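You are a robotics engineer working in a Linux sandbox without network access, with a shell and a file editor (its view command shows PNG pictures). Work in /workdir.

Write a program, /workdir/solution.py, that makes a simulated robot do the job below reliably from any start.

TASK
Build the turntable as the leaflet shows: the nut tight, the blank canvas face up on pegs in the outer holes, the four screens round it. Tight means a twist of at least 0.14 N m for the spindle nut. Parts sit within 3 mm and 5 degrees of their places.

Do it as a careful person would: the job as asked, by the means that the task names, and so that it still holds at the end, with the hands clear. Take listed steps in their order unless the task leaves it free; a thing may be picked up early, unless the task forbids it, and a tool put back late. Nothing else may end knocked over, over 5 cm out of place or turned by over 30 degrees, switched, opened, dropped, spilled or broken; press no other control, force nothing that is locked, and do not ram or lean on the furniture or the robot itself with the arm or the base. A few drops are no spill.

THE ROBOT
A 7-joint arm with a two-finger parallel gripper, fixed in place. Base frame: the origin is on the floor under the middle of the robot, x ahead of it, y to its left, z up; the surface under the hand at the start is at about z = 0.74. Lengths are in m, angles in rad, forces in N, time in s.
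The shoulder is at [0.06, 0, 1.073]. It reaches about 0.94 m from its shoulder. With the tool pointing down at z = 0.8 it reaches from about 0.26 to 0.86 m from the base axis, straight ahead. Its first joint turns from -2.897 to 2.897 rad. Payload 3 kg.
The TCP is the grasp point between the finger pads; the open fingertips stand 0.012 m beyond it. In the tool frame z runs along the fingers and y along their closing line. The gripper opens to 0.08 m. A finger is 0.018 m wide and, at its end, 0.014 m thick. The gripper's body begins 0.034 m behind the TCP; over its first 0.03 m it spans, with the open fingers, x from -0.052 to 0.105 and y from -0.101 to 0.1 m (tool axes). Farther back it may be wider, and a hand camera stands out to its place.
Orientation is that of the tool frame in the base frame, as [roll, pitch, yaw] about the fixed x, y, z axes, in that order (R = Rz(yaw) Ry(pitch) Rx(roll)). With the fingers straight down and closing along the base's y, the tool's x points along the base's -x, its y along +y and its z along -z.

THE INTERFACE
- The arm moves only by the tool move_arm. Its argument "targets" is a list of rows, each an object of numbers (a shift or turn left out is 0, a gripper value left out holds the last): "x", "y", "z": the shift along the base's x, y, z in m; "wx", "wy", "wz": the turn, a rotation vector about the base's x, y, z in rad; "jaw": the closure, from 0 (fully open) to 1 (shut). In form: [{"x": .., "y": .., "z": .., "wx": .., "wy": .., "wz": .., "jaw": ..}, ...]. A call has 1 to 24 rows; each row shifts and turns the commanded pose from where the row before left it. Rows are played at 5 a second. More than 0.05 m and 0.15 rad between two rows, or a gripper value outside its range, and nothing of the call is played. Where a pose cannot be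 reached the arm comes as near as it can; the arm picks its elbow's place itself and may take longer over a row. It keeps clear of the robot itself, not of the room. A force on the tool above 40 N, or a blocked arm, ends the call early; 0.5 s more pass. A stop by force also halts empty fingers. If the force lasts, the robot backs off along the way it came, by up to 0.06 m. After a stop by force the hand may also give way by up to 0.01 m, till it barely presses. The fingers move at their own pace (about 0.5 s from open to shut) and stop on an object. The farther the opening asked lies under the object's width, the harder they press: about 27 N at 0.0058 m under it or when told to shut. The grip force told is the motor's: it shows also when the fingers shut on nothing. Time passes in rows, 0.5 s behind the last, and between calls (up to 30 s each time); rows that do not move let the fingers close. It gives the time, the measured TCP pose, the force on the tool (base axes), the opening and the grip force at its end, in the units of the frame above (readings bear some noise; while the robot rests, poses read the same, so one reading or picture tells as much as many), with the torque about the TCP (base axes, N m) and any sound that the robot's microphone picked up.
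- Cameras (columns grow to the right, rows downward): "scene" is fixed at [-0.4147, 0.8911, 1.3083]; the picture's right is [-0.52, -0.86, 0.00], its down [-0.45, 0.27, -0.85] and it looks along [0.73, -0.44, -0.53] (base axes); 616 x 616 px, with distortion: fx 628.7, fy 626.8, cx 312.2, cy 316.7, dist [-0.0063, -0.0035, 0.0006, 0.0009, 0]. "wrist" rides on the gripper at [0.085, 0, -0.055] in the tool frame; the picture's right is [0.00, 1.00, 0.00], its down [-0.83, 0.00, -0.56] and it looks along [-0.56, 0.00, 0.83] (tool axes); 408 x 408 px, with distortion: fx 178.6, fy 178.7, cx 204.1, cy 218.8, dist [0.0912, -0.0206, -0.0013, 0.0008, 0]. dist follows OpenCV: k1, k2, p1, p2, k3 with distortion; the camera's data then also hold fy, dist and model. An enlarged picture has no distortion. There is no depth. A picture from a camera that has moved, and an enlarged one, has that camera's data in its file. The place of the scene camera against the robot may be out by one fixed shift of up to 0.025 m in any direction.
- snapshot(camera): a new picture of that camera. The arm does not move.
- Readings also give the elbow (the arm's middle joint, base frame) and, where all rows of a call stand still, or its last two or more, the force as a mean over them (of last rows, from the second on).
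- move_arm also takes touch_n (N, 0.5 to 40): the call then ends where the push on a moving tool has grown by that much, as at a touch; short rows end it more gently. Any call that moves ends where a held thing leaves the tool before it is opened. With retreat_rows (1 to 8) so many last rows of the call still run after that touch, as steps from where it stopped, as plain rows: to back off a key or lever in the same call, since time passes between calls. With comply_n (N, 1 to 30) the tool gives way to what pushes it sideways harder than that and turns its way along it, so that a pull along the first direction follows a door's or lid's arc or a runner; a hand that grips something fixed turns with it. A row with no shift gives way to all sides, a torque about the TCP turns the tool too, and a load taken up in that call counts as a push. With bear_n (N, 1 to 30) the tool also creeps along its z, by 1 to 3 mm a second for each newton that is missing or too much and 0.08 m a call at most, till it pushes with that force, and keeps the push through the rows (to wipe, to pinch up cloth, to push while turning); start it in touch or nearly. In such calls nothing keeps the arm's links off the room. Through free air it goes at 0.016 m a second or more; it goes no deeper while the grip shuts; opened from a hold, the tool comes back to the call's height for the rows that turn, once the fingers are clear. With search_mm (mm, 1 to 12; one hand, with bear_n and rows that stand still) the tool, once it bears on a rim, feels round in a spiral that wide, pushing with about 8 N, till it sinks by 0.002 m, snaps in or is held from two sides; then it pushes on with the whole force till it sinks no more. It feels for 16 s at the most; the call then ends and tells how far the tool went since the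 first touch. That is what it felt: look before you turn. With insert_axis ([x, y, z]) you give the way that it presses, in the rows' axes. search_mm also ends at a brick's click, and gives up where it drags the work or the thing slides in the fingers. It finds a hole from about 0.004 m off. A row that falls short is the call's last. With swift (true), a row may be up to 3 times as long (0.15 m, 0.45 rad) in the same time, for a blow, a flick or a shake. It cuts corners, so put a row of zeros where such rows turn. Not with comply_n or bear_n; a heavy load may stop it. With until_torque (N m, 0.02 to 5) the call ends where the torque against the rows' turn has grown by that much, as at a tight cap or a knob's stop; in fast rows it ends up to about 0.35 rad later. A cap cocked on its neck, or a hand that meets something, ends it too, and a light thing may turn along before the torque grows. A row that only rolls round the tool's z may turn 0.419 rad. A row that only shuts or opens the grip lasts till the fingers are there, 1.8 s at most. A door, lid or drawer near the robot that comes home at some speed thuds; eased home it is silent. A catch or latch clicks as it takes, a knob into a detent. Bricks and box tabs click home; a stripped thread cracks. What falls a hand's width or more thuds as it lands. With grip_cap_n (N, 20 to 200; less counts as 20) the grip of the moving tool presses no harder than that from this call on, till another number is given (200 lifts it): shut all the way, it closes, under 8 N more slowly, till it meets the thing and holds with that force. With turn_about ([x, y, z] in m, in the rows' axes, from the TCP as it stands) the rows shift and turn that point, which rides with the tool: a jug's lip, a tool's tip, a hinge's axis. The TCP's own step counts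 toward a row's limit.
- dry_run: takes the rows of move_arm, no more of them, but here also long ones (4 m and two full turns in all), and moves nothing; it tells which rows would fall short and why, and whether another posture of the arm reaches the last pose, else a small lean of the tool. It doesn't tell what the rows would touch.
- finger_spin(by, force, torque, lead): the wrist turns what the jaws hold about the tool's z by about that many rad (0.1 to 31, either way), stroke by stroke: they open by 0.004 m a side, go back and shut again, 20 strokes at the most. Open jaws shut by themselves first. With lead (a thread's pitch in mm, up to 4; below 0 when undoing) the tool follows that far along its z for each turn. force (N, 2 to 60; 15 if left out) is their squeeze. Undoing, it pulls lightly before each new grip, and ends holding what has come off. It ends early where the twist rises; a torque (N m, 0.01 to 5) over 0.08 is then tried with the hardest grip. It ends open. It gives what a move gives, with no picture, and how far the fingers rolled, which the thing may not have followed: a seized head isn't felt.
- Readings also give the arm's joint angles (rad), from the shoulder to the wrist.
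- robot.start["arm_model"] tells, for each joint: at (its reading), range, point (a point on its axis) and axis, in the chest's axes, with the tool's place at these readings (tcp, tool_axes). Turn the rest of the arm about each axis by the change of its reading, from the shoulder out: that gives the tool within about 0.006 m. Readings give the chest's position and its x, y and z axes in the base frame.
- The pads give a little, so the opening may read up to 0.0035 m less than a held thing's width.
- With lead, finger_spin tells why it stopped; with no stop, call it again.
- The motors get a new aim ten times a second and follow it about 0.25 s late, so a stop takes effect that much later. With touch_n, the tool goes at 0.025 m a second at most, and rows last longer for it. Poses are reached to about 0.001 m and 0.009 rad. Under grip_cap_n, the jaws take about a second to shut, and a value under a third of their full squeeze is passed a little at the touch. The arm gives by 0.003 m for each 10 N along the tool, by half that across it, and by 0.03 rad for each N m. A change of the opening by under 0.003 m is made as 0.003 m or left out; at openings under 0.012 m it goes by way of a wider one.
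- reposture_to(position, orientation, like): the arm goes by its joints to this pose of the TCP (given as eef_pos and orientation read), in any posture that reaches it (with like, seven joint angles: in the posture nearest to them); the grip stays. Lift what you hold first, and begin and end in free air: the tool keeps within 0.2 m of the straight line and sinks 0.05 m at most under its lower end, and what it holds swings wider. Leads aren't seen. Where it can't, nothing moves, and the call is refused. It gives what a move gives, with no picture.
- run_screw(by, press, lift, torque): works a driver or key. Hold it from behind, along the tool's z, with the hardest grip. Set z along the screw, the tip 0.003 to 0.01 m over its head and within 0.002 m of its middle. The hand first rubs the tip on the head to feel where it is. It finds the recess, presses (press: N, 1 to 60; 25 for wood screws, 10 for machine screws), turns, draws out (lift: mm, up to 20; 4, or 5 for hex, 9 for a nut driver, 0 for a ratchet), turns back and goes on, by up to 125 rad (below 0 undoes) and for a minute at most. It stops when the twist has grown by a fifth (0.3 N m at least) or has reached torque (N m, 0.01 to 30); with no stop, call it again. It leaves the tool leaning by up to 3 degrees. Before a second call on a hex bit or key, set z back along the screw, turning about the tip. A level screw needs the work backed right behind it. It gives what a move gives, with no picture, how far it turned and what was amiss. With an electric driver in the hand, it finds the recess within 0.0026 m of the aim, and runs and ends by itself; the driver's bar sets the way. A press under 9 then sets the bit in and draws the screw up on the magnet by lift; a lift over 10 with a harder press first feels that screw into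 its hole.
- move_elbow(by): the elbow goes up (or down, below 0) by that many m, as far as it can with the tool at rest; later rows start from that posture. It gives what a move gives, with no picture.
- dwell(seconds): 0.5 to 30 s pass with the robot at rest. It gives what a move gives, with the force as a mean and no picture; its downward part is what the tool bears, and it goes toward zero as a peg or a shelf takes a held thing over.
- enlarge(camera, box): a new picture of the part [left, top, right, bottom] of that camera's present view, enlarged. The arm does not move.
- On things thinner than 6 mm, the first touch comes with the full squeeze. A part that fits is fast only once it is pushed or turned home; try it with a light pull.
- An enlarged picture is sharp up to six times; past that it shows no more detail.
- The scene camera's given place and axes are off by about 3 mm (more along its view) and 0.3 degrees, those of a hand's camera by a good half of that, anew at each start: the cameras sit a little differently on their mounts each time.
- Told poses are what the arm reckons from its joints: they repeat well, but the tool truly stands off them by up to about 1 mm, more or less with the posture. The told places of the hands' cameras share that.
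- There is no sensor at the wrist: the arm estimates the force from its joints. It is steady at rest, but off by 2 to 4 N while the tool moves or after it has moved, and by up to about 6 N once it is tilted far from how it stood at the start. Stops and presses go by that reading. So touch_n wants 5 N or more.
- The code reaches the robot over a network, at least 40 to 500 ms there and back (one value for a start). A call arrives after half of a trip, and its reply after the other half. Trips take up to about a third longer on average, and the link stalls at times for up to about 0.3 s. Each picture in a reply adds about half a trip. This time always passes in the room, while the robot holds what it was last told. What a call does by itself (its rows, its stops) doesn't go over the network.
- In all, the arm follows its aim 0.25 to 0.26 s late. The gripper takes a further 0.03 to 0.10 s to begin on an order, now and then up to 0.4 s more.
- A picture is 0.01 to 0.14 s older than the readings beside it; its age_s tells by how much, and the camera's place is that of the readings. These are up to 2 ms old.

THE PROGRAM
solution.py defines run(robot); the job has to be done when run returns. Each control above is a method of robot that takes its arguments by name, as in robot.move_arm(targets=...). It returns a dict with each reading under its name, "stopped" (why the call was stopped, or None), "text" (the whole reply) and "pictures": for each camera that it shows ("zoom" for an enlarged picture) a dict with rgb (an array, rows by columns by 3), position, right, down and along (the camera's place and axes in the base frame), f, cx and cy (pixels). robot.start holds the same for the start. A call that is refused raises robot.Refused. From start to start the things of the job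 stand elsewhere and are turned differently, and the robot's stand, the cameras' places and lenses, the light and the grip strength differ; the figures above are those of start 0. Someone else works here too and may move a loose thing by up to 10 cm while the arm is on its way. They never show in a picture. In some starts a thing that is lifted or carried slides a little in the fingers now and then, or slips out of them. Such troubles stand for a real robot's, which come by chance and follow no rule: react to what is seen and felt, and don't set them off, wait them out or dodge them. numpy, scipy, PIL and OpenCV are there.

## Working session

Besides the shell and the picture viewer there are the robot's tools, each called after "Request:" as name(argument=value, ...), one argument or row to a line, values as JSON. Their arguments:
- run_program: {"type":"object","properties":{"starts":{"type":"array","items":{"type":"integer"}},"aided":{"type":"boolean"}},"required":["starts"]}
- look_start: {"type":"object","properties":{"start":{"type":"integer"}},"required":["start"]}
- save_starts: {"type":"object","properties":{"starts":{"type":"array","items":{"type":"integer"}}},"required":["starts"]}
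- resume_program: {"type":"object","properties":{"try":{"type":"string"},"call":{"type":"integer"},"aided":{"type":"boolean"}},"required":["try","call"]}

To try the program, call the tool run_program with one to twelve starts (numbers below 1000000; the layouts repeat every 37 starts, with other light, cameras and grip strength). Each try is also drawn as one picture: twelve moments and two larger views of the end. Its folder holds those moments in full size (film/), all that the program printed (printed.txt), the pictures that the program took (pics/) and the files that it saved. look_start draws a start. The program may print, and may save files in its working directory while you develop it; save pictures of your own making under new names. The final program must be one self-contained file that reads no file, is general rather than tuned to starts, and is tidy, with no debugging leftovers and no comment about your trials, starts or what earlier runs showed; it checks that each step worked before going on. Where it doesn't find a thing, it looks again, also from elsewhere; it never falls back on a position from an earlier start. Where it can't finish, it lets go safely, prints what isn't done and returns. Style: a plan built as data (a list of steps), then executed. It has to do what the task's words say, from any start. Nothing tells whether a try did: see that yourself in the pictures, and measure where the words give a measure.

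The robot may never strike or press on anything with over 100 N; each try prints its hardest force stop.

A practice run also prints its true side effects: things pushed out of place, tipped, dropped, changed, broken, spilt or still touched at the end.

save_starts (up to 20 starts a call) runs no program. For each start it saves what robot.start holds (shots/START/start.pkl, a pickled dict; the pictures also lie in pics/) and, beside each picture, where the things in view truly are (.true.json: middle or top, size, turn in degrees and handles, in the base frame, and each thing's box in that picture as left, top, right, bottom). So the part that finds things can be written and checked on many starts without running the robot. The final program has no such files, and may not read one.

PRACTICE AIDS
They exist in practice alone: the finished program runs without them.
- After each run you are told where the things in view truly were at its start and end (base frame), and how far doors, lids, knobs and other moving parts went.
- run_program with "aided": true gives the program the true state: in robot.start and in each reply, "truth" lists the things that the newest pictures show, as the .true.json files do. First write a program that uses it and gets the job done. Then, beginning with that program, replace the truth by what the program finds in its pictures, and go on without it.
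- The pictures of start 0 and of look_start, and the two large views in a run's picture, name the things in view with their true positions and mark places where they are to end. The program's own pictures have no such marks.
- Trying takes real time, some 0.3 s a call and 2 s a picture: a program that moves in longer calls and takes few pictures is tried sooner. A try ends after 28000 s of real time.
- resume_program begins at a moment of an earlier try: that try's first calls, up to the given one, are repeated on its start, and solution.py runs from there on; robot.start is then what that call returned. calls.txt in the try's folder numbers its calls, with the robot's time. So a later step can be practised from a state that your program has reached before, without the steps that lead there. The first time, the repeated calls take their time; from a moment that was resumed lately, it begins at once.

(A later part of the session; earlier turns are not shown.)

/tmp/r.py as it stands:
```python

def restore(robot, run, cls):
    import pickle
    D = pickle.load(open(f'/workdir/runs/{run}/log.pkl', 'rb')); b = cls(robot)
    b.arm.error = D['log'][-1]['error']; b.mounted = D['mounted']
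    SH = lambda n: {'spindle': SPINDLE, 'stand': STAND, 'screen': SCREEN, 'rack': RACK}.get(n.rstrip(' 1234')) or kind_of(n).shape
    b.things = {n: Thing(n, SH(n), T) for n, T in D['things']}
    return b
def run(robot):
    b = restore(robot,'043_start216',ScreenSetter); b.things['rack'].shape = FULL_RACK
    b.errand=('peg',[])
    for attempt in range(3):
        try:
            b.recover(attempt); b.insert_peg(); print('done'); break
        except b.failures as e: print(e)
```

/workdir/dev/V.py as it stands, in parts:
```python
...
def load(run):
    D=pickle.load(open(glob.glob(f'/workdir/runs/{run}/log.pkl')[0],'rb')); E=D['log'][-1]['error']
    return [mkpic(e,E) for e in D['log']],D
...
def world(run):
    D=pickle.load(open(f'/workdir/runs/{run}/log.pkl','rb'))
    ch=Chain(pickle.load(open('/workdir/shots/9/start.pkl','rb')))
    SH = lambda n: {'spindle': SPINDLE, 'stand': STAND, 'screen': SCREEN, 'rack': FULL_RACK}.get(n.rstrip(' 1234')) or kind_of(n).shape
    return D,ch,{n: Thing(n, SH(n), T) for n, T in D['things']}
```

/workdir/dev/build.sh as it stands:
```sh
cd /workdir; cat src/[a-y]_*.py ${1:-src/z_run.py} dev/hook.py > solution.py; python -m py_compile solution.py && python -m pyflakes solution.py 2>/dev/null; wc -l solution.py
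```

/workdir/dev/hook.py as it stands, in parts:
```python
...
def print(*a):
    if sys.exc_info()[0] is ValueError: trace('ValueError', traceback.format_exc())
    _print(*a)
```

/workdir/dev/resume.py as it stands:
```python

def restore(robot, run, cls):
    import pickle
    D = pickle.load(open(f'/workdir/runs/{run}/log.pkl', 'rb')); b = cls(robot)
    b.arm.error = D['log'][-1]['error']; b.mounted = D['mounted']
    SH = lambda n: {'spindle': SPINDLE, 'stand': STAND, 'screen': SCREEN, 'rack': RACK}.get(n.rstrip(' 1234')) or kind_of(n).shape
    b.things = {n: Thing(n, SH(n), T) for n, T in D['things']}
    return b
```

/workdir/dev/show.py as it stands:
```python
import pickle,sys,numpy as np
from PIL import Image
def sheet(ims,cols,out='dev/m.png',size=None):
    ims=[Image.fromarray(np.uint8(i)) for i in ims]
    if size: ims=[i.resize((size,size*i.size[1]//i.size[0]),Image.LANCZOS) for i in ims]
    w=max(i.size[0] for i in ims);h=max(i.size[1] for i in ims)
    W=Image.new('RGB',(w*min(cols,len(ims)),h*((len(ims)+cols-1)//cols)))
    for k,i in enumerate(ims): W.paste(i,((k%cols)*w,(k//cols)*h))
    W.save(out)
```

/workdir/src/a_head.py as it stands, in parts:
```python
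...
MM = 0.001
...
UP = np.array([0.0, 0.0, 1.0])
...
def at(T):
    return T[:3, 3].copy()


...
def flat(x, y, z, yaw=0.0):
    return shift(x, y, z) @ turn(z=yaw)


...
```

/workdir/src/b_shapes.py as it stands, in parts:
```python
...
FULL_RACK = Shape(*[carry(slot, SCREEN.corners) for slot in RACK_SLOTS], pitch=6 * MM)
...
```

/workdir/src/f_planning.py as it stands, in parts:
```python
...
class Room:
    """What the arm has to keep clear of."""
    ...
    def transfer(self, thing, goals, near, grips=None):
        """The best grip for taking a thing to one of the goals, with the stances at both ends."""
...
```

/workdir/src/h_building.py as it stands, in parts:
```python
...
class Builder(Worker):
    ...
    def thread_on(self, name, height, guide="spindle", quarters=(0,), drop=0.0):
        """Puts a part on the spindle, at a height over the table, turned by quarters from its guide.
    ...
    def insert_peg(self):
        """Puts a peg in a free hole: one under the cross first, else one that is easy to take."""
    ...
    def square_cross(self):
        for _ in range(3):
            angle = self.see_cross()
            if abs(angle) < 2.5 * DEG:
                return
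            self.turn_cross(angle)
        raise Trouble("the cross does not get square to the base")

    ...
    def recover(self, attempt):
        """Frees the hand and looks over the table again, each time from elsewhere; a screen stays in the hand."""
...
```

```bash
cd /workdir && cat src/b_shapes.py src/d_finding.py
```

```text
# ---------------------------------------------------------------- shapes (sizes in mm)

def box(x, y, z):
    return grid(x, y, z) * MM


def lathe(*profile, centre=(0, 0), sides=36):
    """A convex solid of revolution from (radius, height) pairs."""
    a = np.arange(sides) * 2 * np.pi / sides
    return np.array([(centre[0] + r * c, centre[1] + r * s, z)
                     for r, z in profile for c, s in zip(np.cos(a), np.sin(a))]) * MM


def rim(radius, z, centre=(0, 0)):
    """The mouth of a hole, as a disc without thickness."""
    return lathe((radius, z - 0.01), (radius, z + 0.01), centre=centre)


def all_round(*solids):
    return [carry(turn(z=k * np.pi / 2), s) for k in range(4) for s in solids]


class Shape:
    """A union of convex solids, with points along its edges and over its skin.

    marks add edges without a body; telling picks the edge points that are worth looking for.
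    """

    def __init__(self, *solids, marks=(), pitch=3 * MM, telling=lambda points: slice(None)):
        self.planes, self.balls, edges, skin = [], [], [], []
        for n, corners in enumerate([*solids, *marks]):
            hull = ConvexHull(corners)
            edges += self._edges(hull, pitch / 3)
            if n < len(solids):
                self.planes.append(np.unique(hull.equations.round(6), axis=0))
                middle = (corners.min(0) + corners.max(0)) / 2
                self.balls.append((middle, np.linalg.norm(corners - middle, axis=1).max()))
                skin += [self._fill(*corners[face], max(pitch, hull.area ** 0.5 / 40)) for face in hull.simplices]
        self.solids, self.corners = solids, np.concatenate(solids)
        self.radius = np.linalg.norm(self.corners[:, :2], axis=1).max()
        edges = np.concatenate(edges, 1)
        self.points, self.runs, self.faces_a, self.faces_b = edges[:, telling(edges[0])]
        self.sharp = (self.faces_a * self.faces_b).sum(1) < np.cos(25 * DEG)
        skin = np.concatenate([self.points[self.sharp], *skin])
        self.skin = skin[np.unique(np.round(skin / pitch * 1.2), axis=0, return_index=True)[1]]

    @staticmethod
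    def _edges(hull, pitch):
        found, normals = [], hull.equations[:, :3]
        for face, (corners, others) in enumerate(zip(hull.simplices, hull.neighbors)):
            for k, other in enumerate(others):
                if other > face and normals[face] @ normals[other] < 0.9999:
                    a, b = hull.points[np.delete(corners, k)]
                    count = int(np.ceil(np.linalg.norm(b - a) / pitch - 0.05))
                    points = a + np.outer((np.arange(count) + 0.5) / max(count, 1), b - a)
                    found.append(np.stack(np.broadcast_arrays(points, unit(b - a), normals[face], normals[other])))
        return found

    @staticmethod
    def _fill(a, b, c, pitch):
        steps = [np.linspace(0, 1, 2 + int(np.linalg.norm(end - a) / pitch)) for end in (b, c)]
        s = grid(*steps)
        return a + s[s.sum(1) < 1.001] @ [b - a, c - a]

    def hides(self, points, eye, shrink=0.2 * MM):
        """Which of the points lie behind or inside the shape, seen from eye (shape's frame)."""
        hidden = np.zeros(len(points), bool)
        rays = eye - points
        for planes, (middle, radius) in zip(self.planes, self.balls):
            near = np.flatnonzero(~hidden & (np.linalg.norm(np.cross(unit(rays), middle - points), axis=1) < radius))
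            height = points[near] @ planes[:, :3].T + planes[:, 3] + shrink
            rate = rays[near] @ planes[:, :3].T + 1e-12
            reach = -height / rate
            enter = np.where(rate < 0, reach, 0).max(1, initial=0)
            leave = np.where(rate > 0, reach, 1).min(1, initial=1)
            hidden[near] = enter < leave
        return hidden


def finger(side):
    """The pad, tip and shank of a shut finger as the camera sees them, in the tool's frame."""
    pad, tip = box((-8.8, 8.8), (0.05, 9.5), (-5.7, 9.45)), box((-8.8, 8.8), (9.5, 14.45), (-5.7, 9.5))
    shank = np.r_[box((-9, 9), (8, 15.5), (-5.7,)), box((-10.5, 10.5), (15, 26.5), (-23, -36))]
    return [solid * (1, side, 1) for solid in (pad, tip, shank)]


def post():
    """A corner post of the base: its core and the flared walls of its two slots."""
    walls = [np.r_[box((106.2, 118.2), (back, slot), (14, 59.3)), box((106.2, 118.2), (back, mouth), (64,))]
             for back, slot, mouth in ((118.2, 122.25, 120.4), (130.15, 126.1, 128.05))]
    return [box((118.3, 129.9), (118.3, 129.9), (14, 63.8)), *walls, *[wall[:, [1, 0, 2]] for wall in walls]]


def lug():
    foot = [(12.5, 12.5), (26, 12.5), (12.5, 26), (20.3, 20.3)]
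    top = [(14.5, 14.5), (25, 14.5), (14.5, 25), (20.3, 20.3)]
    return np.array([(*p, z) for ring, z in ((foot, 14), (foot, 28), (top, 32)) for p in ring]) * MM


def bar(notch):
    """An arm of the cross, with the heights between which its middle is solid."""
    halves = [box(ends, (-11.9, 11.9), (0, 14)) for ends in ((-97, -12.5), (12.5, 97))]
    holes = [rim(4.35, 14, (x, 0)) for x in (-80, -55, 55, 80)]
    return Shape(*halves, box((-12.5, 12.5), (-11.9, 11.9), notch), marks=[*holes, rim(6.55, notch[1])])


def leaflet():
    """The leaning board, with the frames of its pictures."""
    frames = [((-203, 0), (7, 273)), ((-101.5, 101.5), (7, 273)), ((-203, 203), (96, 185)),
              ((121, 190), (10, 80)), ((137, 174), (27, 64))]
    return Shape(np.r_[box((-211, 211), (0, 145), (0,)), box((-211, 211), (142.2,), (267.5,))], pitch=9 * MM,
                 marks=[carry(turn(x=62 * DEG), box(x, y, (0, 0.02))) for x, y in frames])


def pinched_canvas(thickness):
    """The canvas gets thinner in a grip, and is seen edge-on: only its corners tell where it is."""
    return Shape(box((-75, 75), (-75, 75), 8.5 + np.array([-0.5, 0.5]) * thickness / MM),
                 telling=lambda points: (np.abs(points[:, :2]) > 65 * MM).all(1))


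FINGERS = {side: Shape(*finger(side)) for side in (-1, 1)}
PALM = Shape(box((-32, 32), (-102, 102), (-125, -34)), pitch=20 * MM)
SPINDLE = Shape(lathe((6, 14), (6, 61.5), (5.1, 64)), lathe((4, 64), (4, 69.5), (3, 72)))
POSTS = Shape(*all_round(*post()))
BASE = Shape(box((-140, 140), (-140, 140), (1, 13)), *all_round(*post()))
RING = Shape(lathe((20.9, 0), (20.9, 12)), marks=[rim(7.6, 12)])
HUB = Shape(lathe((28.9, 0), (28.9, 14)), *all_round(lug()), marks=[rim(6.4, 14)])
YELLOW, ORANGE = bar((0, 7)), bar((7, 14))
COLLAR = Shape(lathe((13.8, 0), (13.8, 9)), marks=[rim(7.5, 9)])
NUT = Shape(lathe((14.5, 4.6), (14.5, 14.2)), lathe((8, 0), (8, 4.6)), marks=[rim(4.15, 15)])
PEG = Shape(lathe((11.95, -9.9), (11.95, 10)), lathe((2.55, -23), (4.05, -19.5), (4.05, -9.9)),
            lathe((4, 10), (4, 14.4), (1.25, 24.2)))
PEG_BODY = Shape(lathe((11.95, -9.9), (11.95, 10)))
CANVAS_THICK = 17 * MM
CANVAS = Shape(box((-75, 75), (-75, 75), (0, 17)))
SCREEN = Shape(np.r_[box((-116, 116), (-1.575, 1.575), (0,)), box((-112.7, 112.7), (-1.575, 1.575), (105,))])
HOLDER = Shape(box((-111, 111), (-21, 21), (0, 4)), box((-97, 97), (-12, 12), (4, 22)))
HOLDER_HOLES = grid((-81, -27, 27, 81), (0,), (22,)) * MM
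STAND = Shape(box((-65, 65), (-35, 35), (-50, 0)), pitch=6 * MM)
RACK_SLOTS = [shift(y=y * MM) for y in (-48, -16, 16, 48)]
FULL_RACK = Shape(*[carry(slot, SCREEN.corners) for slot in RACK_SLOTS], pitch=6 * MM)
RACK = Shape(*[carry(slot, box((-60, 60), wall, (0, 30))) for slot in RACK_SLOTS for wall in ((-8, -2), (2, 8))],
             box((-73.6, 73.6), (-62, 62), (-6, 0)), pitch=6 * MM)
LEAFLET = leaflet()


# ---------------------------------------------------------------- finding things

# Ranges of purpleness, warmth and brightness (logarithms), all counted from the table's.
COLOURS = {
    "table": ((-0.09, 0.06), (-0.15, 0.3), (-0.8, 0.5)),
    "white": ((0.07, 0.35), (-0.25, 0.15), (-0.03, 3)),
    "paper": ((0.09, 0.35), (-0.15, 0.25), (-0.3, 3)),
    "glass": ((0.04, 0.2), (-0.4, 0.1), (-0.7, 0.0)),
    "grey": ((0.14, 0.45), (-0.3, 0.05), (-1.5, -0.25)),
    "black": ((0.05, 0.5), (-0.25, 0.25), (-5, -0.45)),
    "blue": ((0.1, 1.2), (-3, -0.5), (-3, 1)),
    "wood": ((-0.15, 0.35), (0.45, 1.15), (-2.5, 0.1)),
    "yellow": ((-4, -0.15), (0.4, 5), (-1.2, 1)),
    "brass": ((-3, -0.1), (0.3, 3), (-2, 1)),
    "orange": ((0.1, 0.9), (0.6, 3), (-2, 1)),
    "red": ((0.6, 3), (0.6, 3), (-3, 1)),
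}
BURNT = np.log(253)
LYING = turn(y=np.pi / 2)


@dataclass(eq=False)
class Kind:
    """What a thing looks like: period is the turn that leaves it looking the same, 0 if it is round."""
    shape: Shape
    colour: str
    period: float
    level: float
    foot: float = 0.0


KINDS = {
    "base": Kind(BASE, "grey", np.pi / 2, 14 * MM),
    "canvas": Kind(CANVAS, "white", np.pi / 2, 17 * MM, 50 * MM),
    "leaflet": Kind(LEAFLET, "paper", 2 * np.pi, 0.0),
    "holder": Kind(HOLDER, "wood", np.pi, 4 * MM),
    "rack": Kind(FULL_RACK, "glass", np.pi, 105 * MM, 6 * MM),
    "screen": Kind(SCREEN, "glass", np.pi, 105 * MM, 6 * MM),
    "yellow arm": Kind(YELLOW, "yellow", np.pi, 12 * MM),
    "orange arm": Kind(ORANGE, "orange", np.pi, 12 * MM),
    "hub": Kind(HUB, "blue", np.pi / 2, 14 * MM),
    "slide ring": Kind(RING, "white", 0, 10 * MM),
    "nut": Kind(NUT, "red", 0, 12 * MM),
    "collar": Kind(COLLAR, "brass", 0, 7 * MM),
    "peg": Kind(PEG, "black", 0, -3 * MM, 23 * MM),
}


def family(name):
    return name.rstrip(" 1234")


def kind_of(name):
    return KINDS[family(name)]


def lies(thing):
    return abs(thing.pose[2, 2]) < 0.6


def distance(thing, point):
    return np.linalg.norm(carry(thing.pose, thing.shape.skin) - point, axis=1).min()


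def clashes(thing, other):
    """Whether a thing would take up much of the room of another."""
    middle = thing.shape.skin.mean(0)
    core = carry(inv(other.pose) @ thing.pose, middle + 0.8 * (thing.shape.skin[::3] - middle))
    twins = thing.shape is other.shape and np.linalg.norm(at(thing.pose) - at(other.pose)) < 18 * MM
    return twins or other.shape.hides(core, core + 1e-6).mean() > 0.5


def leeway(thing):
    """How far a thing that rests on something may be off."""
    height, tilt = (3 * MM, 0.1) if thing.astray else (0.5 * MM, 0)
    return np.r_[5 * MM, 5 * MM, height, tilt, tilt, 0.1 * bool(kind_of(thing.name).period or lies(thing))]


def fit_resting(thing, pictures, spread, others, **options):
    """Fits a thing that keeps its height unless it is astray."""
    before = thing.pose
    share = fit(thing, pictures, spread, others, turn(z=yaw_of(before)), **options)
    if not thing.astray:
        thing.pose = moved_to(thing.pose, at(beneath(thing.pose, before)))
    return share


def lying_poses(place):
    return [place @ turn(z=yaw) @ LYING for yaw in np.arange(0, np.pi, np.pi / 10)]


def resting_poses(kind, place, known):
    """The ways in which a thing may rest at a place."""
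    if any(t.shape is BASE and np.abs(carry(inv(t.pose), at(place))[:2]).max() < 0.14 for t in known):
        place = shift(z=14 * MM) @ place
    if kind.shape is HUB:
        return [place @ turn(z=yaw) for yaw in np.arange(0, kind.period, 6 * DEG)]
    if kind.shape is not PEG:
        return [place]
    for holder in (t for t in known if t.shape is HOLDER):
        for hole in carry(holder.pose, HOLDER_HOLES):
            if np.linalg.norm((hole - at(place))[:2]) < 14 * MM:
                return [shift(*hole + 10 * MM * UP)]
    return [place, *lying_poses(place @ shift(z=-11 * MM))]


def propped(shape, pose, ground, steps):
    """The pose raised, and tilted in ever finer steps, to lie as low as the ground lets it."""
    points, middle = shape.skin[::1 + len(shape.skin) // 500], shape.skin.mean(0)
    for step in steps:
        pivot = shift(*carry(pose, middle))
        poses = [pivot @ turn(x, y) @ inv(pivot) @ pose for x, y in grid(*[np.arange(-3, 4) * step] * 2)]
        lifts = [(ground(skin) - skin[:, 2]).max() for skin in (carry(T, points) for T in poses)]
        pose = shift(z=min(lifts)) @ poses[np.argmin(lifts)]
    return pose


def fallen_poses(kind, place, ground):
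    """The ways in which a thing may lie at a place after a fall."""
    poses = [] if kind.shape is PEG else [propped(kind.shape, pose, ground, np.array([12, 4, 1.3]) * DEG)
                                          for pose in resting_poses(kind, place, [])]
    if kind.shape in (PEG, RING, COLLAR):
        centred = shift(z=-kind.shape.corners[:, 2].mean())
        poses += [propped(kind.shape, pose @ centred, ground, [0]) for pose in lying_poses(place)]
    return poses


def search_steps(thing, pictures, within, blur):
    pixel = min((np.linalg.norm(at(thing.pose) - p.eye) / p.f for p in pictures), default=1)
    return np.linspace(-within, within, 2 * min(int(np.ceil(within / (pixel * blur))), 20) + 1)


def snap(thing, pictures, others=(), within=6 * MM, turning=0.0, blur=2.0):
    """Moves the thing over the table to where its outline meets most edges."""
    steps, radius = search_steps(thing, pictures, within, blur), thing.shape.radius
    x, y, yaw = grid(steps, steps, search_steps(thing, pictures, turning * radius, blur) / radius).T
    moves, frame = np.c_[x, y, 0 * x, 0 * x, 0 * x, yaw], shift(*at(thing.pose))
    scores = scan(thing, pictures, moves, frame, others, blur)
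    thing.pose = frame @ twist(moves[scores.argmax()]) @ inv(frame) @ thing.pose
    return scores.max()


def agreement(thing, picture):
    """How much of the thing's outline lies right on edges; a short outline counts for little."""
    points, normals = outline(thing, picture, spacing=2)
    if not len(points):
        return 0.0
    offsets, weights = edge_offsets(picture, points, normals, 3)
    return (weights * np.exp(-1.5 * offsets ** 2)).sum() / (len(points) + 200)


def find_in_hand(thing, picture):
    """Moves a held thing to where it has slid between the pads; returns the share of edges that agree."""
    pads, expected, guesses = picture.tool @ shift(z=3 * MM), thing.pose, []
    moves = grid(search_steps(thing, [picture], 10 * MM, 3), (-0.4 * MM, 0, 0.4 * MM), np.arange(-3, 4) * MM, 0, 0, 0)

    def likelihood(pose):
        slide = untwist(inv(pads) @ pose @ inv(expected) @ pads)
        pinched = (np.abs(carry(inv(pads) @ pose, thing.shape.skin)[:, ::2]) < 12 * MM).all(1).any()
        return pinched * max(1 - 0.4 * abs(slide[4]) - 4 * np.linalg.norm(slide[:3]), 0)

    for depth, angle in grid(np.arange(-12, 25, 6) * MM, np.arange(-24, 25, 3) * DEG):
        guess = Thing(thing.name, thing.shape, pads @ shift(z=depth) @ turn(y=angle) @ inv(pads) @ expected)
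        scores = scan(guess, [picture], moves, pads, blur=2.5)
        guess.pose = pads @ twist(moves[scores.argmax()]) @ inv(pads) @ guess.pose
        guesses.append((scores.max() * likelihood(guess.pose), guess))
    spread = np.array([20 * MM, MM, 20 * MM, 0.02, 0.3, 0.15 if thing.shape is HUB else 0.02])
    share = fit(thing, [picture], (0.3 * MM, MM, 0.3 * MM, 0.02, 0.002, 0.02), axes=pads, reaches=(3, 2, 2))
    results = [(1.06 * agreement(thing, picture), share, thing.pose)]
    for _, guess in sorted(guesses, key=lambda entry: -entry[0])[:14]:
        share = fit(guess, [picture], spread, axes=pads, reaches=(6, 5, 4, 3, 2, 2))
        results.append((agreement(guess, picture) * likelihood(guess.pose), share, guess.pose))
    merit, share, thing.pose = max(results, key=lambda result: result[0])
    return share * (merit > 0)


def turn_cone_right(peg, pictures, others=()):
    """A peg's cone is black and its pin bright; turns it end for end if it was taken the other way."""
    ends = []
    for end in (1, -1):
        points = carry(peg.pose, grid((-1.5, 0, 1.5), (-1.5, 0, 1.5), (13 * end, 15 * end, 17 * end)) * MM)
        body = Thing("body", PEG_BODY, peg.pose)
        shades = [sample(p.rgb, p.project(points)[None])[0, p.sees(points, [body, *others]), 1]
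                  / sample(p.rgb, p.project(carry(peg.pose, PEG_BODY.skin * 0.7))[None])[0, :, 1].mean() for p in pictures]
        ends.append(np.concatenate([*shades, [1.5] * 4]).mean())
    if ends[0] > ends[1]:
        peg.pose = peg.pose @ turn(x=np.pi)


def fill(mask, pixels, value=1):
    cv2.fillConvexPoly(mask, cv2.convexHull(np.int32(np.clip(pixels, -1e5, 1e5) * 16)), value, shift=4)


def peaks(score, least, apart):
    """The cells of the highest peaks, eight at most."""
    cells = []
    while len(cells) < 8 and score.max() > least:
        cells.append(divmod(int(score.argmax()), score.shape[1]))
        cv2.circle(score, cells[-1][::-1], apart, 0, -1)
    return cells


class Survey:
    """Pictures of the table from above, and the search for things in them."""
    CELL, CORNER, SIZE = 3 * MM, np.array([-0.4, -0.8]), (480, 630)

    def __init__(self, pictures):
        """Where a picture is burnt out, it may show the table or something white."""
        mix = np.float32([(1, 1, 0), (-2, 0, 1), (1, -1, 0)])
        shades = [np.log(cv2.GaussianBlur(p.rgb, (0, 0), 0.8) + 3) @ mix for p in pictures]
        pixels = np.concatenate([cv2.blur(shade, (5, 5))[::8, ::8].reshape(-1, 3) for shade in shades])
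        pixels = pixels[(pixels[:, 2] < BURNT) & (np.abs(pixels[:, 1] - np.median(pixels[:, 1])) < 0.25)]
        table = np.median(pixels[np.abs(pixels[:, 0] - np.percentile(pixels[:, 0], 1)) < 0.045], axis=0)
        self.shades = {}
        for picture, shade in zip(pictures, shades):
            bare = (np.abs(shade[..., :2] - table[:2]) < (0.05, 0.2)).all(2) | (shade[..., 2] > BURNT)
            if bare.mean() > 0.03:
                self.shades[picture] = shade - np.float32([*table[:2], np.median(shade[bare, 2])])
        if not self.shades:
            raise Trouble("the table is not in sight")
        green, burnt = self.plan_view(lambda p: (self.likeness(self.shades[p], "table"), np.log(p.rgb[..., 1] + 3) > BURNT), TABLE)
        self.table, self.searched = self.hull(green), self.hull(green + burnt)

    def hull(self, view):
        """The convex area that takes in all wide patches of a plan view."""
        patches = cv2.morphologyEx(np.uint8(view > 0.5), cv2.MORPH_OPEN, np.ones((7, 7)))
        if patches.any():
            fill(patches, cv2.findNonZero(patches))
        return patches

    @staticmethod
    def likeness(shade, colour):
        low, high = np.float32(COLOURS[colour]).T
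        a, b, c = cv2.split(np.clip(np.minimum(shade - low, high - shade) * np.float32([25, 10, 7]) + 0.5, 0, 1))
        return a * b * c

    def plan_view(self, layers, z, known=()):
        """The means of each picture's layers over the cells of the level z, where no known thing covers them."""
        total = 0
        for picture in self.shades:
            lens = np.array([(picture.f, 0, picture.centre[0]), (0, picture.f, picture.centre[1]), (0, 0, 1)])
            cells = np.transpose([(0, self.CELL, 0), (self.CELL, 0, 0), np.r_[self.CORNER, z] - picture.eye])
            free = np.ones(picture.rgb.shape[:2], np.float32)
            for thing in known:
                for solid in thing.shape.solids:
                    fill(free, picture.project(carry(thing.pose, solid)), 0)
            free = cv2.erode(free, np.ones((5, 5)))
            total += cv2.warpPerspective(cv2.blur(cv2.merge([free, *[layer * free for layer in layers(picture)]]), (3, 3)),
                                         lens @ picture.camera[:3, :3].T @ cells, self.SIZE[::-1],
                                         flags=cv2.INTER_LINEAR | cv2.WARP_INVERSE_MAP)
        count, *sums = cv2.split(total)
        return sums / np.maximum(count, 0.8)

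    def cells(self, points):
        return tuple(np.clip(np.int32((points[:, :2] - self.CORNER) / self.CELL + 0.5), 0, np.subtract(self.SIZE, 1)).T)

    def heights(self, things):
        """The height of the top of the things over each cell."""
        heights = np.full(self.SIZE, TABLE)
        solids = [carry(t.pose, solid) for t in things for solid in t.shape.solids]
        for solid in sorted(solids, key=lambda solid: solid[:, 2].max()):
            fill(heights, (solid[:, 1::-1] - self.CORNER[::-1]) / self.CELL, solid[:, 2].max())
        return heights

    def places(self, kind, known, rise=0.0):
        """The poses that suit the kind's colour and its level edges best, if it lies so much above the table."""
        view, *edges = self.plan_view(lambda p: (self.likeness(self.shades[p], kind.colour), *cv2.split(p.level_tensor())),
                                      TABLE + rise + kind.foot + kind.level, known)
        shape, half = kind.shape, int(kind.shape.radius / self.CELL) + 4
        level = shape.sharp & (np.abs(shape.points[:, 2] - kind.level) < 2.5 * MM) & (np.abs(shape.runs[:, 2]) < 0.1)
        best, yaws = np.zeros(self.SIZE, np.float32), np.zeros(self.SIZE)
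        first, last = (-135 * DEG, 46 * DEG) if shape is LEAFLET else (0, kind.period or DEG)
        for yaw in np.arange(first, last, 5 * DEG):
            inside, lines = (np.zeros((2 * half + 1, 2 * half + 1), number) for number in (np.float32, np.complex64))
            fill(inside, carry(turn(z=yaw), shape.corners)[:, 1::-1] / self.CELL + half)
            around = cv2.dilate(inside, np.ones((7, 7))) - inside
            points, runs = (carry(turn(z=yaw), vectors[level]) for vectors in (shape.points, shape.runs))
            np.add.at(lines, tuple(np.int32(points[:, :2] / self.CELL + half + 0.5).T), (runs @ (1j, -1, 0)) ** 2 / len(runs))
            outlined = sum(cv2.filter2D(part, -1, cv2.GaussianBlur(kernel, (0, 0), 1.0))
                           for part, kernel in zip(edges, (lines.real, lines.imag)))
            filled, spilt = (cv2.filter2D(view, -1, area / area.sum()).clip(0) for area in (inside, around))
            score = (filled - 0.6 * spilt + 6 * outlined * np.sqrt(filled)) * self.searched
            yaws[score > best] = yaw
            best = np.maximum(best, score)
        return [flat(*self.CORNER + self.CELL * np.array(cell), TABLE + kind.foot, yaws[cell])
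                for cell in peaks(best, 0.08, max(6, half // 2))]

    def places_on_plate(self, known):
        """A peg has nearly the colour of the base's plate: where it lies on that, only its edges show."""
        base, level = next(t for t in known if t.shape is BASE), TABLE + 26 * MM
        covering = [replace(t, shape=POSTS) if t is base else t for t in known]
        edges, = self.plan_view(lambda p: [np.linalg.norm(p.tensor(1.0), axis=2)], level, covering)
        plate = np.zeros_like(edges)
        fill(plate, np.transpose(self.cells(carry(base.pose, box((-132, 132), (-132, 132), (0,))))[::-1]))
        score = cv2.GaussianBlur(edges * plate, (0, 0), 3)
        return [shift(*self.CORNER + self.CELL * np.array(cell), level) for cell in peaks(score, 0.8 * score.max(), 3)]

    def showing(self, thing):
        points = carry(thing.pose, thing.shape.skin[::7])
        return [p for p in self.shades if p.holds(p.project(points)).mean() > 0.02]

    def colour_share(self, thing, colour, others):
        """The share of the thing's visible skin that has the colour."""
        points, shares = carry(thing.pose, thing.shape.skin[::1 + len(thing.shape.skin) // 600]), [[0.0] * 10]
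        for picture in self.showing(thing):
            likeness = self.likeness(sample(self.shades[picture], picture.project(points)[None]), colour)[0]
            shares.append(likeness[picture.sees(points, [thing, *others], hand=False)])
        return np.concatenate(shares).mean()

    def settle(self, guesses, known):
        """The one of the guesses for a place that fits the pictures best, and how well it does."""
        kind, pictures = kind_of(guesses[0].name), self.showing(guesses[0])
        near = [t for t in known if distance(t, at(guesses[0].pose)) < 0.1]
        if kind.shape in (LEAFLET, FULL_RACK):
            snap(guesses[0], pictures, near, 40 * MM, 9 * DEG, blur=4)
        scores = [snap(thing, pictures, near, 9 * MM, 3 * DEG * (len(guesses) == 1))
                  * self.colour_share(thing, kind.colour, near) for thing in guesses]
        results = []
        for k in np.argsort(scores)[::-1][:4]:
            thing = guesses[k]
            fit_resting(thing, pictures, leeway(thing), near, reaches=(4, 3, 2, 2))
            if kind.shape is PEG and lies(thing):
                turn_cone_right(thing, pictures, near)
            share = scan(thing, pictures, np.zeros((1, 6)), thing.pose, near, 1.0, doubt=1.6 * kind.shape.radius / MM)[0]
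            results.append((share * self.colour_share(thing, kind.colour, near) ** 0.3, thing))
        return max(results, key=lambda result: result[0])

    def find(self, name, known, seats=(), left_at=None):
        """The thing of that name, apart from the known ones, or None.

        With seats, it was on its way to one of them. It may then have fallen on top of other things,
        most likely near the point where it left the hand.
        """
        def rank(result):
            merit, thing = result
            return merit * (max(0.9 - 1.5 * np.linalg.norm((at(thing.pose) - left_at)[:2]), 0.45) if thing.astray else 1)

        kind = kind_of(name)
        covering = [t for t in known if t.shape is not (HOLDER if kind.shape is PEG else BASE)]
        groups = [[Thing(name, kind.shape, pose) for pose in resting_poses(kind, place, known)]
                  for place in self.places(kind, covering)]
        if seats and kind.shape is PEG:
            groups += [[Thing(name, PEG, pose) for pose in lying_poses(place)] for place in self.places_on_plate(known)]
        if seats:
            heights = self.heights([t for t in known if t.shape is not SPINDLE])
            covering = [t for t in known if t.shape not in (BASE, SPINDLE, HOLDER, RING, HUB, YELLOW, ORANGE, COLLAR)]
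            groups += [[Thing(name, kind.shape, seat)] for seat in seats]
            groups += [[Thing(name, kind.shape, pose, True)
                        for pose in fallen_poses(kind, place, lambda points: heights[self.cells(points)])]
                       for rise in (10 * MM, 30 * MM, 54 * MM) for place in self.places(kind, covering, rise)]
        results = [(merit, thing) for merit, thing in (self.settle(guesses, known) for guesses in groups)
                   if not any(clashes(thing, other) for other in known)]
        merit, thing = max(results, key=rank, default=(0, None))
        return thing if merit > 0.17 else None

    def free_spots(self, things, shoulder):
        """Places on the table within easy reach, those with most room round them first."""
        free = self.table * (self.heights(things) == TABLE)
        room = np.minimum(cv2.distanceTransform(free, cv2.DIST_L2, 5) * self.CELL, 0.12).ravel()
        points = self.CORNER + self.CELL * grid(*map(np.arange, self.SIZE))
        radius = np.linalg.norm(points - shoulder[:2], axis=1)
        room *= (radius > 0.33) & (radius < 0.72)
        while room.max() > 0.035:
            yield points[room.argmax()]
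            room[np.linalg.norm(points - points[room.argmax()], axis=1) < 0.06] = 0

    def on_table(self, points):
        return cv2.erode(self.table, np.ones((9, 9)))[self.cells(points)].all()
```

```bash
cd /workdir && cat > dev/t_340.py <<'EOF'
exec(open('/workdir/dev/V.py').read())
D,ch,th=world('049_start340')
print(D['mounted']); hub=th['hub']; print(at(hub.pose), np.linalg.norm((at(hub.pose)-ch.shoulder)[:2]))
room=Room(ch,[t for t in th.values() if t is not hub])
seats=[flat(*at(th['spindle'].pose)+0.026*UP,0)]
t=time.time(); plan=room.transfer(hub,seats,D['log'][-1]['q']); print(time.time()-t)
if plan: print(plan[0].pose, plan[0].cost, plan[1].cost, plan[1].posture, plan[2].cost, plan[2].posture)
EOF
OMP_NUM_THREADS=1 python dev/t_340.py; grep -n "look_over\|!!" runs/049_start340/trace.txt | cut -c1-260; grep -n '"point"\|shoulder' runs/049_start340/*.txt | head -3
```

```text
['base', 'spindle', 'slide ring']
[0.8864 0.3347 0.74  ] 0.8917361193829897
3.057948589324951
[[-0.5255 -0.7071 -0.4731  0.0064]
 [-0.5255  0.7071 -0.4731  0.0064]
 [ 0.6691  0.     -0.7431  0.0223]
 [ 0.      0.      0.      1.    ]] 9.199114857512855 2.1698925766310735 [ 0.1139  1.2257  0.4171  1.0155 -0.5818  0.2539 -3.0085] 0.7565150043314207 [0.8513 0.5707 0.0491 1.728  0.0519 1.5726 0.0977]
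1:  19.6 c42 look_over_table canvas[0.178 0.594] leaflet[0.463 0.643] holder[0.649 0.279] rack[0.061 0.711] yellow arm[0.542 0.173] orange arm[0.569 0.125] hub[0.809 0.341] slide ring[0.511 0.259] nut[0.644 0.112] collar[0.735 0.153] peg 1[0.559 0.048] peg 2[0
29: 101.2 c91 !! take the hub is not where it was
30: 123.2 c126 look_over_table leaflet[0.463 0.643] holder[0.649 0.279] rack[0.061 0.711] stand[0.178 0.594] canvas[0.178 0.594] yellow arm[0.543 0.173] orange arm[0.571 0.125] nut[0.644 0.112] collar[0.735 0.153] peg 1[0.559 0.048] peg 2[0.61  0.079] peg 3[0.
34: 181.3 c166 look_over_table leaflet[0.463 0.643] holder[0.649 0.279] rack[0.061 0.711] stand[0.178 0.594] canvas[0.178 0.594] yellow arm[0.543 0.173] orange arm[0.571 0.125] nut[0.644 0.112] collar[0.735 0.153] peg 1[0.61  0.079] peg 2[0.559 0.048] peg 3[0.
38: 241.7 c207 look_over_table leaflet[0.463 0.643] holder[0.649 0.279] rack[0.061 0.711] stand[0.178 0.594] canvas[0.178 0.594] yellow arm[0.543 0.173] orange arm[0.571 0.125] nut[0.644 0.112] collar[0.735 0.153] peg 1[0.559 0.048] peg 2[0.61  0.079] peg 3[0.
42: 301.5 c248 look_over_table leaflet[0.463 0.643] holder[0.649 0.279] rack[0.061 0.711] stand[0.178 0.594] canvas[0.178 0.594] yellow arm[0.543 0.173] orange arm[0.571 0.125] nut[0.644 0.112] collar[0.735 0.153] peg 1[0.559 0.048] peg 2[0.61  0.079] peg 3[0.
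```

```bash
cd /workdir && cat dev/resume.py - > /tmp/r.py <<'EOF'
def run(robot):
    b = restore(robot,'049_start340',ScreenSetter); b.things['rack'].shape = FULL_RACK
    b.recover(0)
    b.thread_on(name='hub', height=26*MM)
    print('done')
EOF
sh dev/build.sh /tmp/r.py
```

```text
2176 solution.py
```

Request:
resume_program(
  try="049_start340",
  call=126,
)

```text
start 340: the program ran to its end; ended at 219 s after 75 calls; force stops 0; side effects: none; picture: runs/050_start340/film.png
truly, at the start (base frame, m): turntable base middle [0.361, 0.401, 0.776], turned -44.0 degrees; slide ring middle [0.513, 0.26, 0.746], turned -145.0 degrees; hub middle [0.811, 0.342, 0.756], turned -107.0 degrees; yellow arm middle [0.543, 0.174, 0.747], turned 42.0 degrees; orange arm middle [0.571, 0.126, 0.747], turned 45.0 degrees; brass collar middle [0.737, 0.154, 0.744], turned 122.0 degrees; canvas peg middle [0.622, 0.417, 0.763], turned 10.0 degrees; canvas peg middle [0.728, 0.444, 0.763], turned 28.0 degrees; canvas peg middle [0.561, 0.048, 0.763], turned 26.0 degrees; canvas peg middle [0.612, 0.079, 0.763], turned -95.0 degrees; blank canvas middle [0.179, 0.596, 0.798], turned -45.0 degrees; splash screen middle [0.028, 0.747, 0.799], turned 45.0 degrees; splash screen middle [0.05, 0.725, 0.799], turned 45.0 degrees; splash screen middle [0.074, 0.701, 0.799], turned 45.0 degrees; splash screen middle [0.095, 0.68, 0.799], turned 45.0 degrees; spindle nut middle [0.646, 0.113, 0.748], turned -131.0 degrees
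truly, at the end (base frame, m): turntable base middle [0.361, 0.401, 0.776], turned -44.0 degrees; slide ring middle [0.361, 0.401, 0.76], turned -119.0 degrees; hub middle [0.361, 0.401, 0.782], turned 136.0 degrees; yellow arm middle [0.543, 0.174, 0.747], turned 42.0 degrees; orange arm middle [0.571, 0.126, 0.747], turned 45.0 degrees; canvas peg middle [0.622, 0.417, 0.763], turned 10.0 degrees; canvas peg middle [0.728, 0.444, 0.763], turned 28.0 degrees; canvas peg middle [0.561, 0.048, 0.763], turned 26.0 degrees; canvas peg middle [0.612, 0.079, 0.763], turned -95.0 degrees; blank canvas middle [0.179, 0.596, 0.798], turned -45.0 degrees; splash screen middle [0.028, 0.747, 0.799], turned 45.0 degrees; splash screen middle [0.05, 0.725, 0.799], turned 45.0 degrees; splash screen middle [0.074, 0.701, 0.799], turned 45.0 degrees; splash screen middle [0.095, 0.68, 0.799], turned 45.0 degrees; spindle nut middle [0.646, 0.113, 0.748], turned -131.0 degrees; leaflet middle [0.538, 0.7, 0.873], turned -53.0 degrees
done
```

```bash
cd /workdir && grep -n "look_over\|!!\|take \|lower" runs/049_start342/trace.txt | cut -c1-220 | tail -22; python - <<'EOF'
import pickle
D=pickle.load(open('/workdir/runs/049_start342/log.pkl','rb')); print(D['mounted'],[n for n,_ in D['things']])
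EOF
```

```text
91: 244.4 c189 take collar lean -12 cost 2.7 w 0.0264 F 21.9
98: 263.5 c204 lower left 0.5
108: 287.8 c227 take nut lean 0 cost 0.5 w 0.0285 F 21.9
115: 303.3 c241 lower left 3.0
123: 321.2 c254 lower left 1.2
135: 484.8 c270 !! take the peg 1 is not where it was
137: 502.8 c304 look_over_table leaflet[0.766 0.126] holder[ 0.609 -0.161] rack[0.498 0.563] stand[0.498 0.396] canvas[0.498 0.396] peg 1[ 0.609 -0.187] peg 2[ 0.449 -0.27 ] peg 3[ 0.717 -0.166] peg 4(L)[0.375 0.193]
150: 559.1 c332 take peg 1 lean 0 cost 2.3 w 0.0232 F 21.6
157: 575.2 c345 lower left -1.3
165: 612.6 c367 take peg 2 lean 0 cost 0.3 w 0.0232 F 22.3
167: 616.8 c369 !! travel a move ended early: the held thing left the tool; the commanded pose is now the measured one
169: 634.7 c403 look_over_table leaflet[0.766 0.126] holder[ 0.609 -0.161] rack[0.498 0.563] stand[0.498 0.396] canvas[0.498 0.396] peg 2[ 0.717 -0.166] peg 3(L)[0.375 0.193]
180: 688.2 c423 take peg 2 lean 0 cost 0.4 w 0.0229 F 22.1
187: 701.2 c433 lower left -0.7
201: 737.4 c459 take peg 3 lean -180 cost 6.1 w 0.0462 F 21.9
206: 759.8 c473 lower left 0.0
213: 777.3 c487 take peg 3 lean 50 cost 0.3 w 0.0229 F 21.5
220: 794.3 c500 lower left -0.9
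223: 821.4 c541 look_over_table leaflet[0.766 0.126] holder[ 0.609 -0.161] rack[0.498 0.563] stand[0.498 0.396] canvas[0.498 0.396]
229: 863.8 c584 look_over_table leaflet[0.766 0.126] holder[ 0.609 -0.161] rack[0.498 0.563] stand[0.498 0.396] canvas[0.498 0.396]
235: 911.6 c627 look_over_table leaflet[0.766 0.126] holder[ 0.609 -0.161] rack[0.498 0.563] stand[0.498 0.396] canvas[0.498 0.396]
241: 958.6 c672 look_over_table leaflet[0.766 0.126] holder[ 0.609 -0.161] rack[0.498 0.563] stand[0.498 0.396] canvas[0.498 0.396]
['base', 'spindle', 'slide ring', 'hub', 'yellow arm', 'orange arm', 'collar', 'nut', 'peg 1', 'peg 2', 'peg 3'] ['base', 'spindle', 'leaflet', 'holder', 'rack', 'yellow arm', 'orange arm', 'hub', 'slide ring', 'nut', 'collar', 'stand', 'peg 1', 'peg 2', 'peg 3', 'canvas']
```

```bash
cd /workdir && sed -n 498,512p runs/049_start342/calls.txt | cut -c1-140; cat dev/resume.py - > /tmp/r.py <<'EOF'
def run(robot):
    b = restore(robot,'049_start342',ScreenSetter); b.things['rack'].shape = FULL_RACK
    for attempt in range(4):
        try:
            if attempt: b.recover(attempt-1)
            b.insert_peg(); break
        except b.failures as e: print(attempt, e)
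    b.square_cross()
    print('done')
EOF
sh dev/build.sh /tmp/r.py
```

```text
498 791.5 s move_arm
499 792.5 s move_arm
500 794.3 s move_arm
501 795.3 s move_arm
502 796.5 s move_arm
503 797.9 s move_arm
504 799.1 s move_arm
505 799.2 s enlarge
506 800.5 s move_arm
507 802.8 s move_arm
508 804.8 s reposture_to
509 806.7 s reposture_to
510 808.8 s reposture_to
511 809.6 s move_arm
512 809.7 s enlarge
2180 solution.py
```

Request:
resume_program(
  try="049_start342",
  call=541,
)

```text
start 342: the program ran to its end; ended at 1150 s after 202 calls; force stops 1, the hardest at 40 N; side effects: none; picture: runs/051_start342/film.png
truly, at the start (base frame, m): turntable base middle [0.538, 0.147, 0.776], turned 88.0 degrees; slide ring middle [0.342, -0.089, 0.746], turned -84.0 degrees; hub middle [0.467, -0.089, 0.756], turned -20.0 degrees; yellow arm middle [0.783, -0.288, 0.747], turned 157.0 degrees; orange arm middle [0.437, -0.2, 0.747], turned -5.0 degrees; brass collar middle [0.341, 0.0, 0.744], turned -174.0 degrees; canvas peg middle [0.347, 0.113, 0.763], turned 13.0 degrees; canvas peg middle [0.717, -0.166, 0.763], turned -111.0 degrees; canvas peg middle [0.608, -0.187, 0.772], turned -90.0 degrees; canvas peg middle [0.449, -0.27, 0.763], turned 154.0 degrees; blank canvas middle [0.498, 0.395, 0.798], turned -90.0 degrees; splash screen middle [0.498, 0.609, 0.799], turned 0.0 degrees; splash screen middle [0.498, 0.577, 0.799], turned 0.0 degrees; splash screen middle [0.498, 0.543, 0.799], turned 0.0 degrees; splash screen middle [0.498, 0.513, 0.799], turned 0.0 degrees; spindle nut middle [0.38, -0.331, 0.748], turned 1.0 degrees
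truly, at the end (base frame, m): turntable base middle [0.538, 0.147, 0.776], turned 88.0 degrees; slide ring middle [0.539, 0.147, 0.76], turned -77.0 degrees; hub middle [0.538, 0.147, 0.782], turned -90.0 degrees; yellow arm middle [0.538, 0.147, 0.787], turned 89.0 degrees; orange arm middle [0.537, 0.147, 0.787], turned 0.0 degrees; brass collar middle [0.538, 0.147, 0.798], turned 110.0 degrees; canvas peg middle [0.458, 0.146, 0.804], turned 3.0 degrees; canvas peg middle [0.539, 0.227, 0.804], turned -113.0 degrees; canvas peg middle [0.535, 0.067, 0.804], turned 178.0 degrees; canvas peg middle [0.617, 0.148, 0.804], turned 180.0 degrees; blank canvas middle [0.498, 0.395, 0.798], turned -90.0 degrees; splash screen middle [0.498, 0.609, 0.799], turned 0.0 degrees; splash screen middle [0.498, 0.577, 0.799], turned 0.0 degrees; splash screen middle [0.498, 0.543, 0.799], turned 0.0 degrees; splash screen middle [0.498, 0.513, 0.799], turned 0.0 degrees; spindle nut middle [0.538, 0.147, 0.812], turned 64.0 degrees
0 the peg 4 is not found
done
```

```bash
cd /workdir && cut -c1-230 runs/051_start342/trace.txt
```

```text
 840.7 c35 follow p6 by 0.0 off base -0.8 err 0.0
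 840.7 c35 look_over_table leaflet[0.766 0.126] holder[ 0.609 -0.161] rack[0.498 0.563] stand[0.498 0.396] canvas[0.498 0.396] peg 4(L)[0.608 0.12 ]
 866.9 c41 measure_base base p27 sh 0.79 d [-0.1  0.2  0. ] [ 0. -0. -0.] at [0.5385 0.1472 0.74  ] 
 866.9 c41 measure_base base p27 sh 0.79 d [-0.1  0.2  0. ] [ 0. -0. -0.] at [0.5385 0.1472 0.74  ] 
 866.9 c41 measure_base base p27 sh 0.79 d [-0.  0.  0.] [ 0. -0. -0.] at [0.5385 0.1472 0.74  ] 
 870.4 c44 follow p28 by 0.0 off base -0.8 err 0.0
 933.4 c67 sight peg 4 p29 sh 0.72 d [ 0.6 -0.4  0.1] [-0.  -0.  -2.4] at [0.6086 0.1194 0.7661] 
 933.4 c67 sight peg 4 p29 sh 0.67 d [ 0.7 -0.3  0.2] [ 0.  -0.  -2.7] at [0.6087 0.1194 0.7662] 
 935.1 c69 sight peg 4 p30 sh 0.68 d [0.3 0.1 0.4] [-0.  -0.  -0.2] at [0.6087 0.1191 0.7664] 
 935.1 c69 sight peg 4 p30 sh 0.69 d [0.3 0.1 0.4] [-0.  -0.  -0.2] at [0.6087 0.1191 0.7664] 
 935.1 c69 sight peg 4 p30 sh 0.66 d [-0.1 -0.4  0.8] [ 0.   0.  -0.1] at [0.6083 0.1192 0.7668] 
 941.1 c72     move_arm {'stopped': 'stopped in row 9: the force on the tool changed by as much a'} tcp [0.6037 0.1188 0.7901] F [-1.5, 1.9, -1.6] w 0.0
 949.9 c78 follow p31 by 2.0 off base 16.2 err 0.0
 963.7 c81 sight peg 4 p32 sh 0.42 d [ 0.2 -0.4 -0.1] [-0.   0.   0.8] at [0.62   0.1186 0.7659] 
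 963.7 c81 sight peg 4 p32 sh 0.66 d [0.6 1.4 0.1] [0.  0.  0.1] at [0.6218 0.1185 0.7661] 
 965.4 c83 sight peg 4 p33 sh 0.75 d [ 0.  -0.2  0.3] [0.  0.  0.1] at [0.6215 0.1184 0.7663] 
 965.4 c83 sight peg 4 p33 sh 0.75 d [ 0.  -0.2  0.3] [0.  0.  0.1] at [0.6215 0.1184 0.7663] 
 965.4 c83 sight peg 4 p33 sh 0.73 d [0.  0.1 0.2] [0. 0. 0.] at [0.6216 0.1184 0.7662] 
 971.1 c86     move_arm {'stopped': 'stopped in row 8: the force on the tool changed by as much a'} tcp [0.616  0.1188 0.7899] F [-1.3, 0.5, -0.3] w 0.0
 980.8 c92 follow p34 by 0.0 off base 16.2 err 0.0
 994.6 c95 sight peg 4 p35 sh 0.71 d [-0.3 -0.4  0.2] [ 0.   0.  -0.1] at [0.6331 0.1175 0.7662] 
 994.6 c95 sight peg 4 p35 sh 0.72 d [-0.3 -0.4  0.2] [ 0.   0.  -0.1] at [0.6331 0.1175 0.7662] 
 996.3 c97 sight peg 4 p36 sh 0.72 d [-0.1 -0.2  0.4] [-0.  -0.   0.1] at [0.6329 0.1174 0.7664] 
 996.3 c97 sight peg 4 p36 sh 0.72 d [-0.1 -0.2  0.4] [-0.  -0.   0.1] at [0.6329 0.1174 0.7664] 
 996.3 c97 sight peg 4 p36 sh 0.69 d [0.  0.  0.4] [-0.  -0.   0.1] at [0.6329 0.1174 0.7664] 
1002.0 c100     move_arm {'stopped': 'stopped in row 8: the force on the tool changed by as much a'} tcp [0.6273 0.1161 0.7901] F [-0.7, -0.5, 1.1] w 0.0
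1011.7 c106 follow p37 by 0.0 off base 16.2 err 0.0
1023.1 c109 sight peg 4 p38 sh 0.73 d [-0.4 -0.5  0.1] [-0.  -0.   0.2] at [0.6443 0.1167 0.7661] 
1023.1 c109 sight peg 4 p38 sh 0.73 d [-0.4 -0.5  0.1] [-0.  -0.   0.2] at [0.6443 0.1167 0.7661] 
1024.7 c111 sight peg 4 p39 sh 0.61 d [-0.1 -0.2  0.3] [-0.  -0.  -0.2] at [0.6441 0.1167 0.7663] 
1024.7 c111 sight peg 4 p39 sh 0.61 d [-0.1 -0.2  0.3] [-0.  -0.  -0.2] at [0.6441 0.1167 0.7663] 
1024.7 c111 sight peg 4 p39 sh 0.69 d [0.  0.1 0.2] [-0.  -0.   0.2] at [0.6442 0.1167 0.7662] 
1030.6 c114     move_arm {'stopped': 'stopped in row 9: the force on the tool changed by as much a'} tcp [0.6396 0.1166 0.7899] F [-2.1, 0.9, -0.3] w 0.0
1039.6 c120 follow p40 by 0.0 off base 16.2 err 0.0
1048.3 c124 sight peg 4 p41 sh 0.80 d [ 0.  -0.8 -0.4] [-0.  -0.  -0.2] at [0.6555 0.1156 0.7656] 
1048.3 c124 sight peg 4 p41 sh 0.80 d [ 0.  -0.8 -0.4] [-0.  -0.  -0.2] at [0.6555 0.1156 0.7656] 
1050.1 c126 sight peg 4 p42 sh 0.78 d [ 0.2 -0.4  0.2] [-0.  -0.  -0.2] at [0.6551 0.1153 0.7662] 
1050.1 c126 sight peg 4 p42 sh 0.78 d [ 0.2 -0.4  0.2] [-0.  -0.  -0.2] at [0.6551 0.1153 0.7662] 
1050.1 c126 sight peg 4 p42 sh 0.60 d [-0.2  0.1 -0.1] [-0. -0. -0.] at [0.6552 0.1155 0.7659] 
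1059.1 c134 see_load peg 4 p43 sh 0.63 d [ 0.9  0.3 -0.3] [0.  0.5 0.1] at [0.6551 0.1153 0.7962] 
1059.1 c134 take peg 4 lean 90 cost 4.8 w 0.0229 F 22.1
1067.2 c139 see_load peg 4 p44 sh 0.69 d [-0.1 -0.   0. ] [-0.  0.  0.] at [ 0.4158 -0.2446  0.8119] 
1069.6 c141 see_load peg 4 p45 sh 0.68 d [-0.  0.  0.] [-0.  0. -0.] at [ 0.4161 -0.2447  0.7815] 
1076.1 c145     move_arm {'stopped': 'stopped in row 8: the force on the tool changed by as much a'} tcp [ 0.4155 -0.2423  0.754 ] F [-0.2, 2.0, 0.1] w 0.0229
1076.1 c145 lower left 0.1
1085.2 c152 sight peg 4 p46 sh 0.78 d [ 1.   0.8 -0. ] [ 0.  0. -0.] at [ 0.4153 -0.2439  0.7519] 
1085.2 c152 sight peg 4 p46 sh 0.78 d [ 1.   0.8 -0. ] [ 0.  0. -0.] at [ 0.4153 -0.2439  0.7519] 
1086.9 c154 sight peg 4 p47 sh 0.80 d [-0.  -0.1 -0. ] [ 0.  -0.  -0.1] at [ 0.4152 -0.2439  0.7519] 
1086.9 c154 sight peg 4 p47 sh 0.80 d [-0.  -0.1 -0. ] [ 0.  -0.  -0.1] at [ 0.4152 -0.2439  0.7519] 
1086.9 c154 sight peg 4 p47 sh 0.78 d [-0.   0.1 -0.1] [ 0. -0.  0.] at [ 0.4153 -0.2439  0.7518] 
1099.8 c166 see_load peg 4 p48 sh 0.81 d [0.  0.3 0.2] [ 0.1  0.5 -0.1] at [ 0.4148 -0.2438  0.7816] 
1099.8 c166 take peg 4 lean 50 cost 0.6 w 0.0229 F 22.0
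1108.3 c171 see_load peg 4 p49 sh 0.68 d [-0.1  0.   0.2] [-0. -0. -0.] at [0.6155 0.166  0.8572] 
1108.3 c172 follow p50 by 0.5 off base 16.7 err 0.0
1108.3 c172 aim orange arm p50 sh 0.71 d [-0.6 -1.3 -0.8] [0.  0.  0.5] at [0.5377 0.1459 0.7792] 
1108.3 c172 aim orange arm p50 sh 0.71 d [-0.5 -1.3 -0.8] [0.  0.  0.5] at [0.5378 0.1459 0.7792] 
1112.3 c175 see_load peg 4 p51 sh 0.69 d [-0.1 -0.   0.1] [-0. -0.  0.] at [0.6147 0.1669 0.8269] 
1112.3 c176 aim orange arm p52 sh 0.68 d [-0.1 -0.1 -0.6] [ 0. -0. -0.] at [0.5377 0.1458 0.7794] 
1120.5 c182 lower left -0.5
1125.4 c187 sits peg 4 p53 sh 0.66 d [ 0.7 -0.3 -0.4] [-0.   0.2  0. ] at [0.6158 0.166  0.8036] 
1128.8 c190 follow p54 by -1.0 off base 16.2 err 0.0
1150.3 c202 follow p55 by 2.0 off base 2.0 err 0.0
1150.3 c202 cpu 81.256328018 rss 307
```

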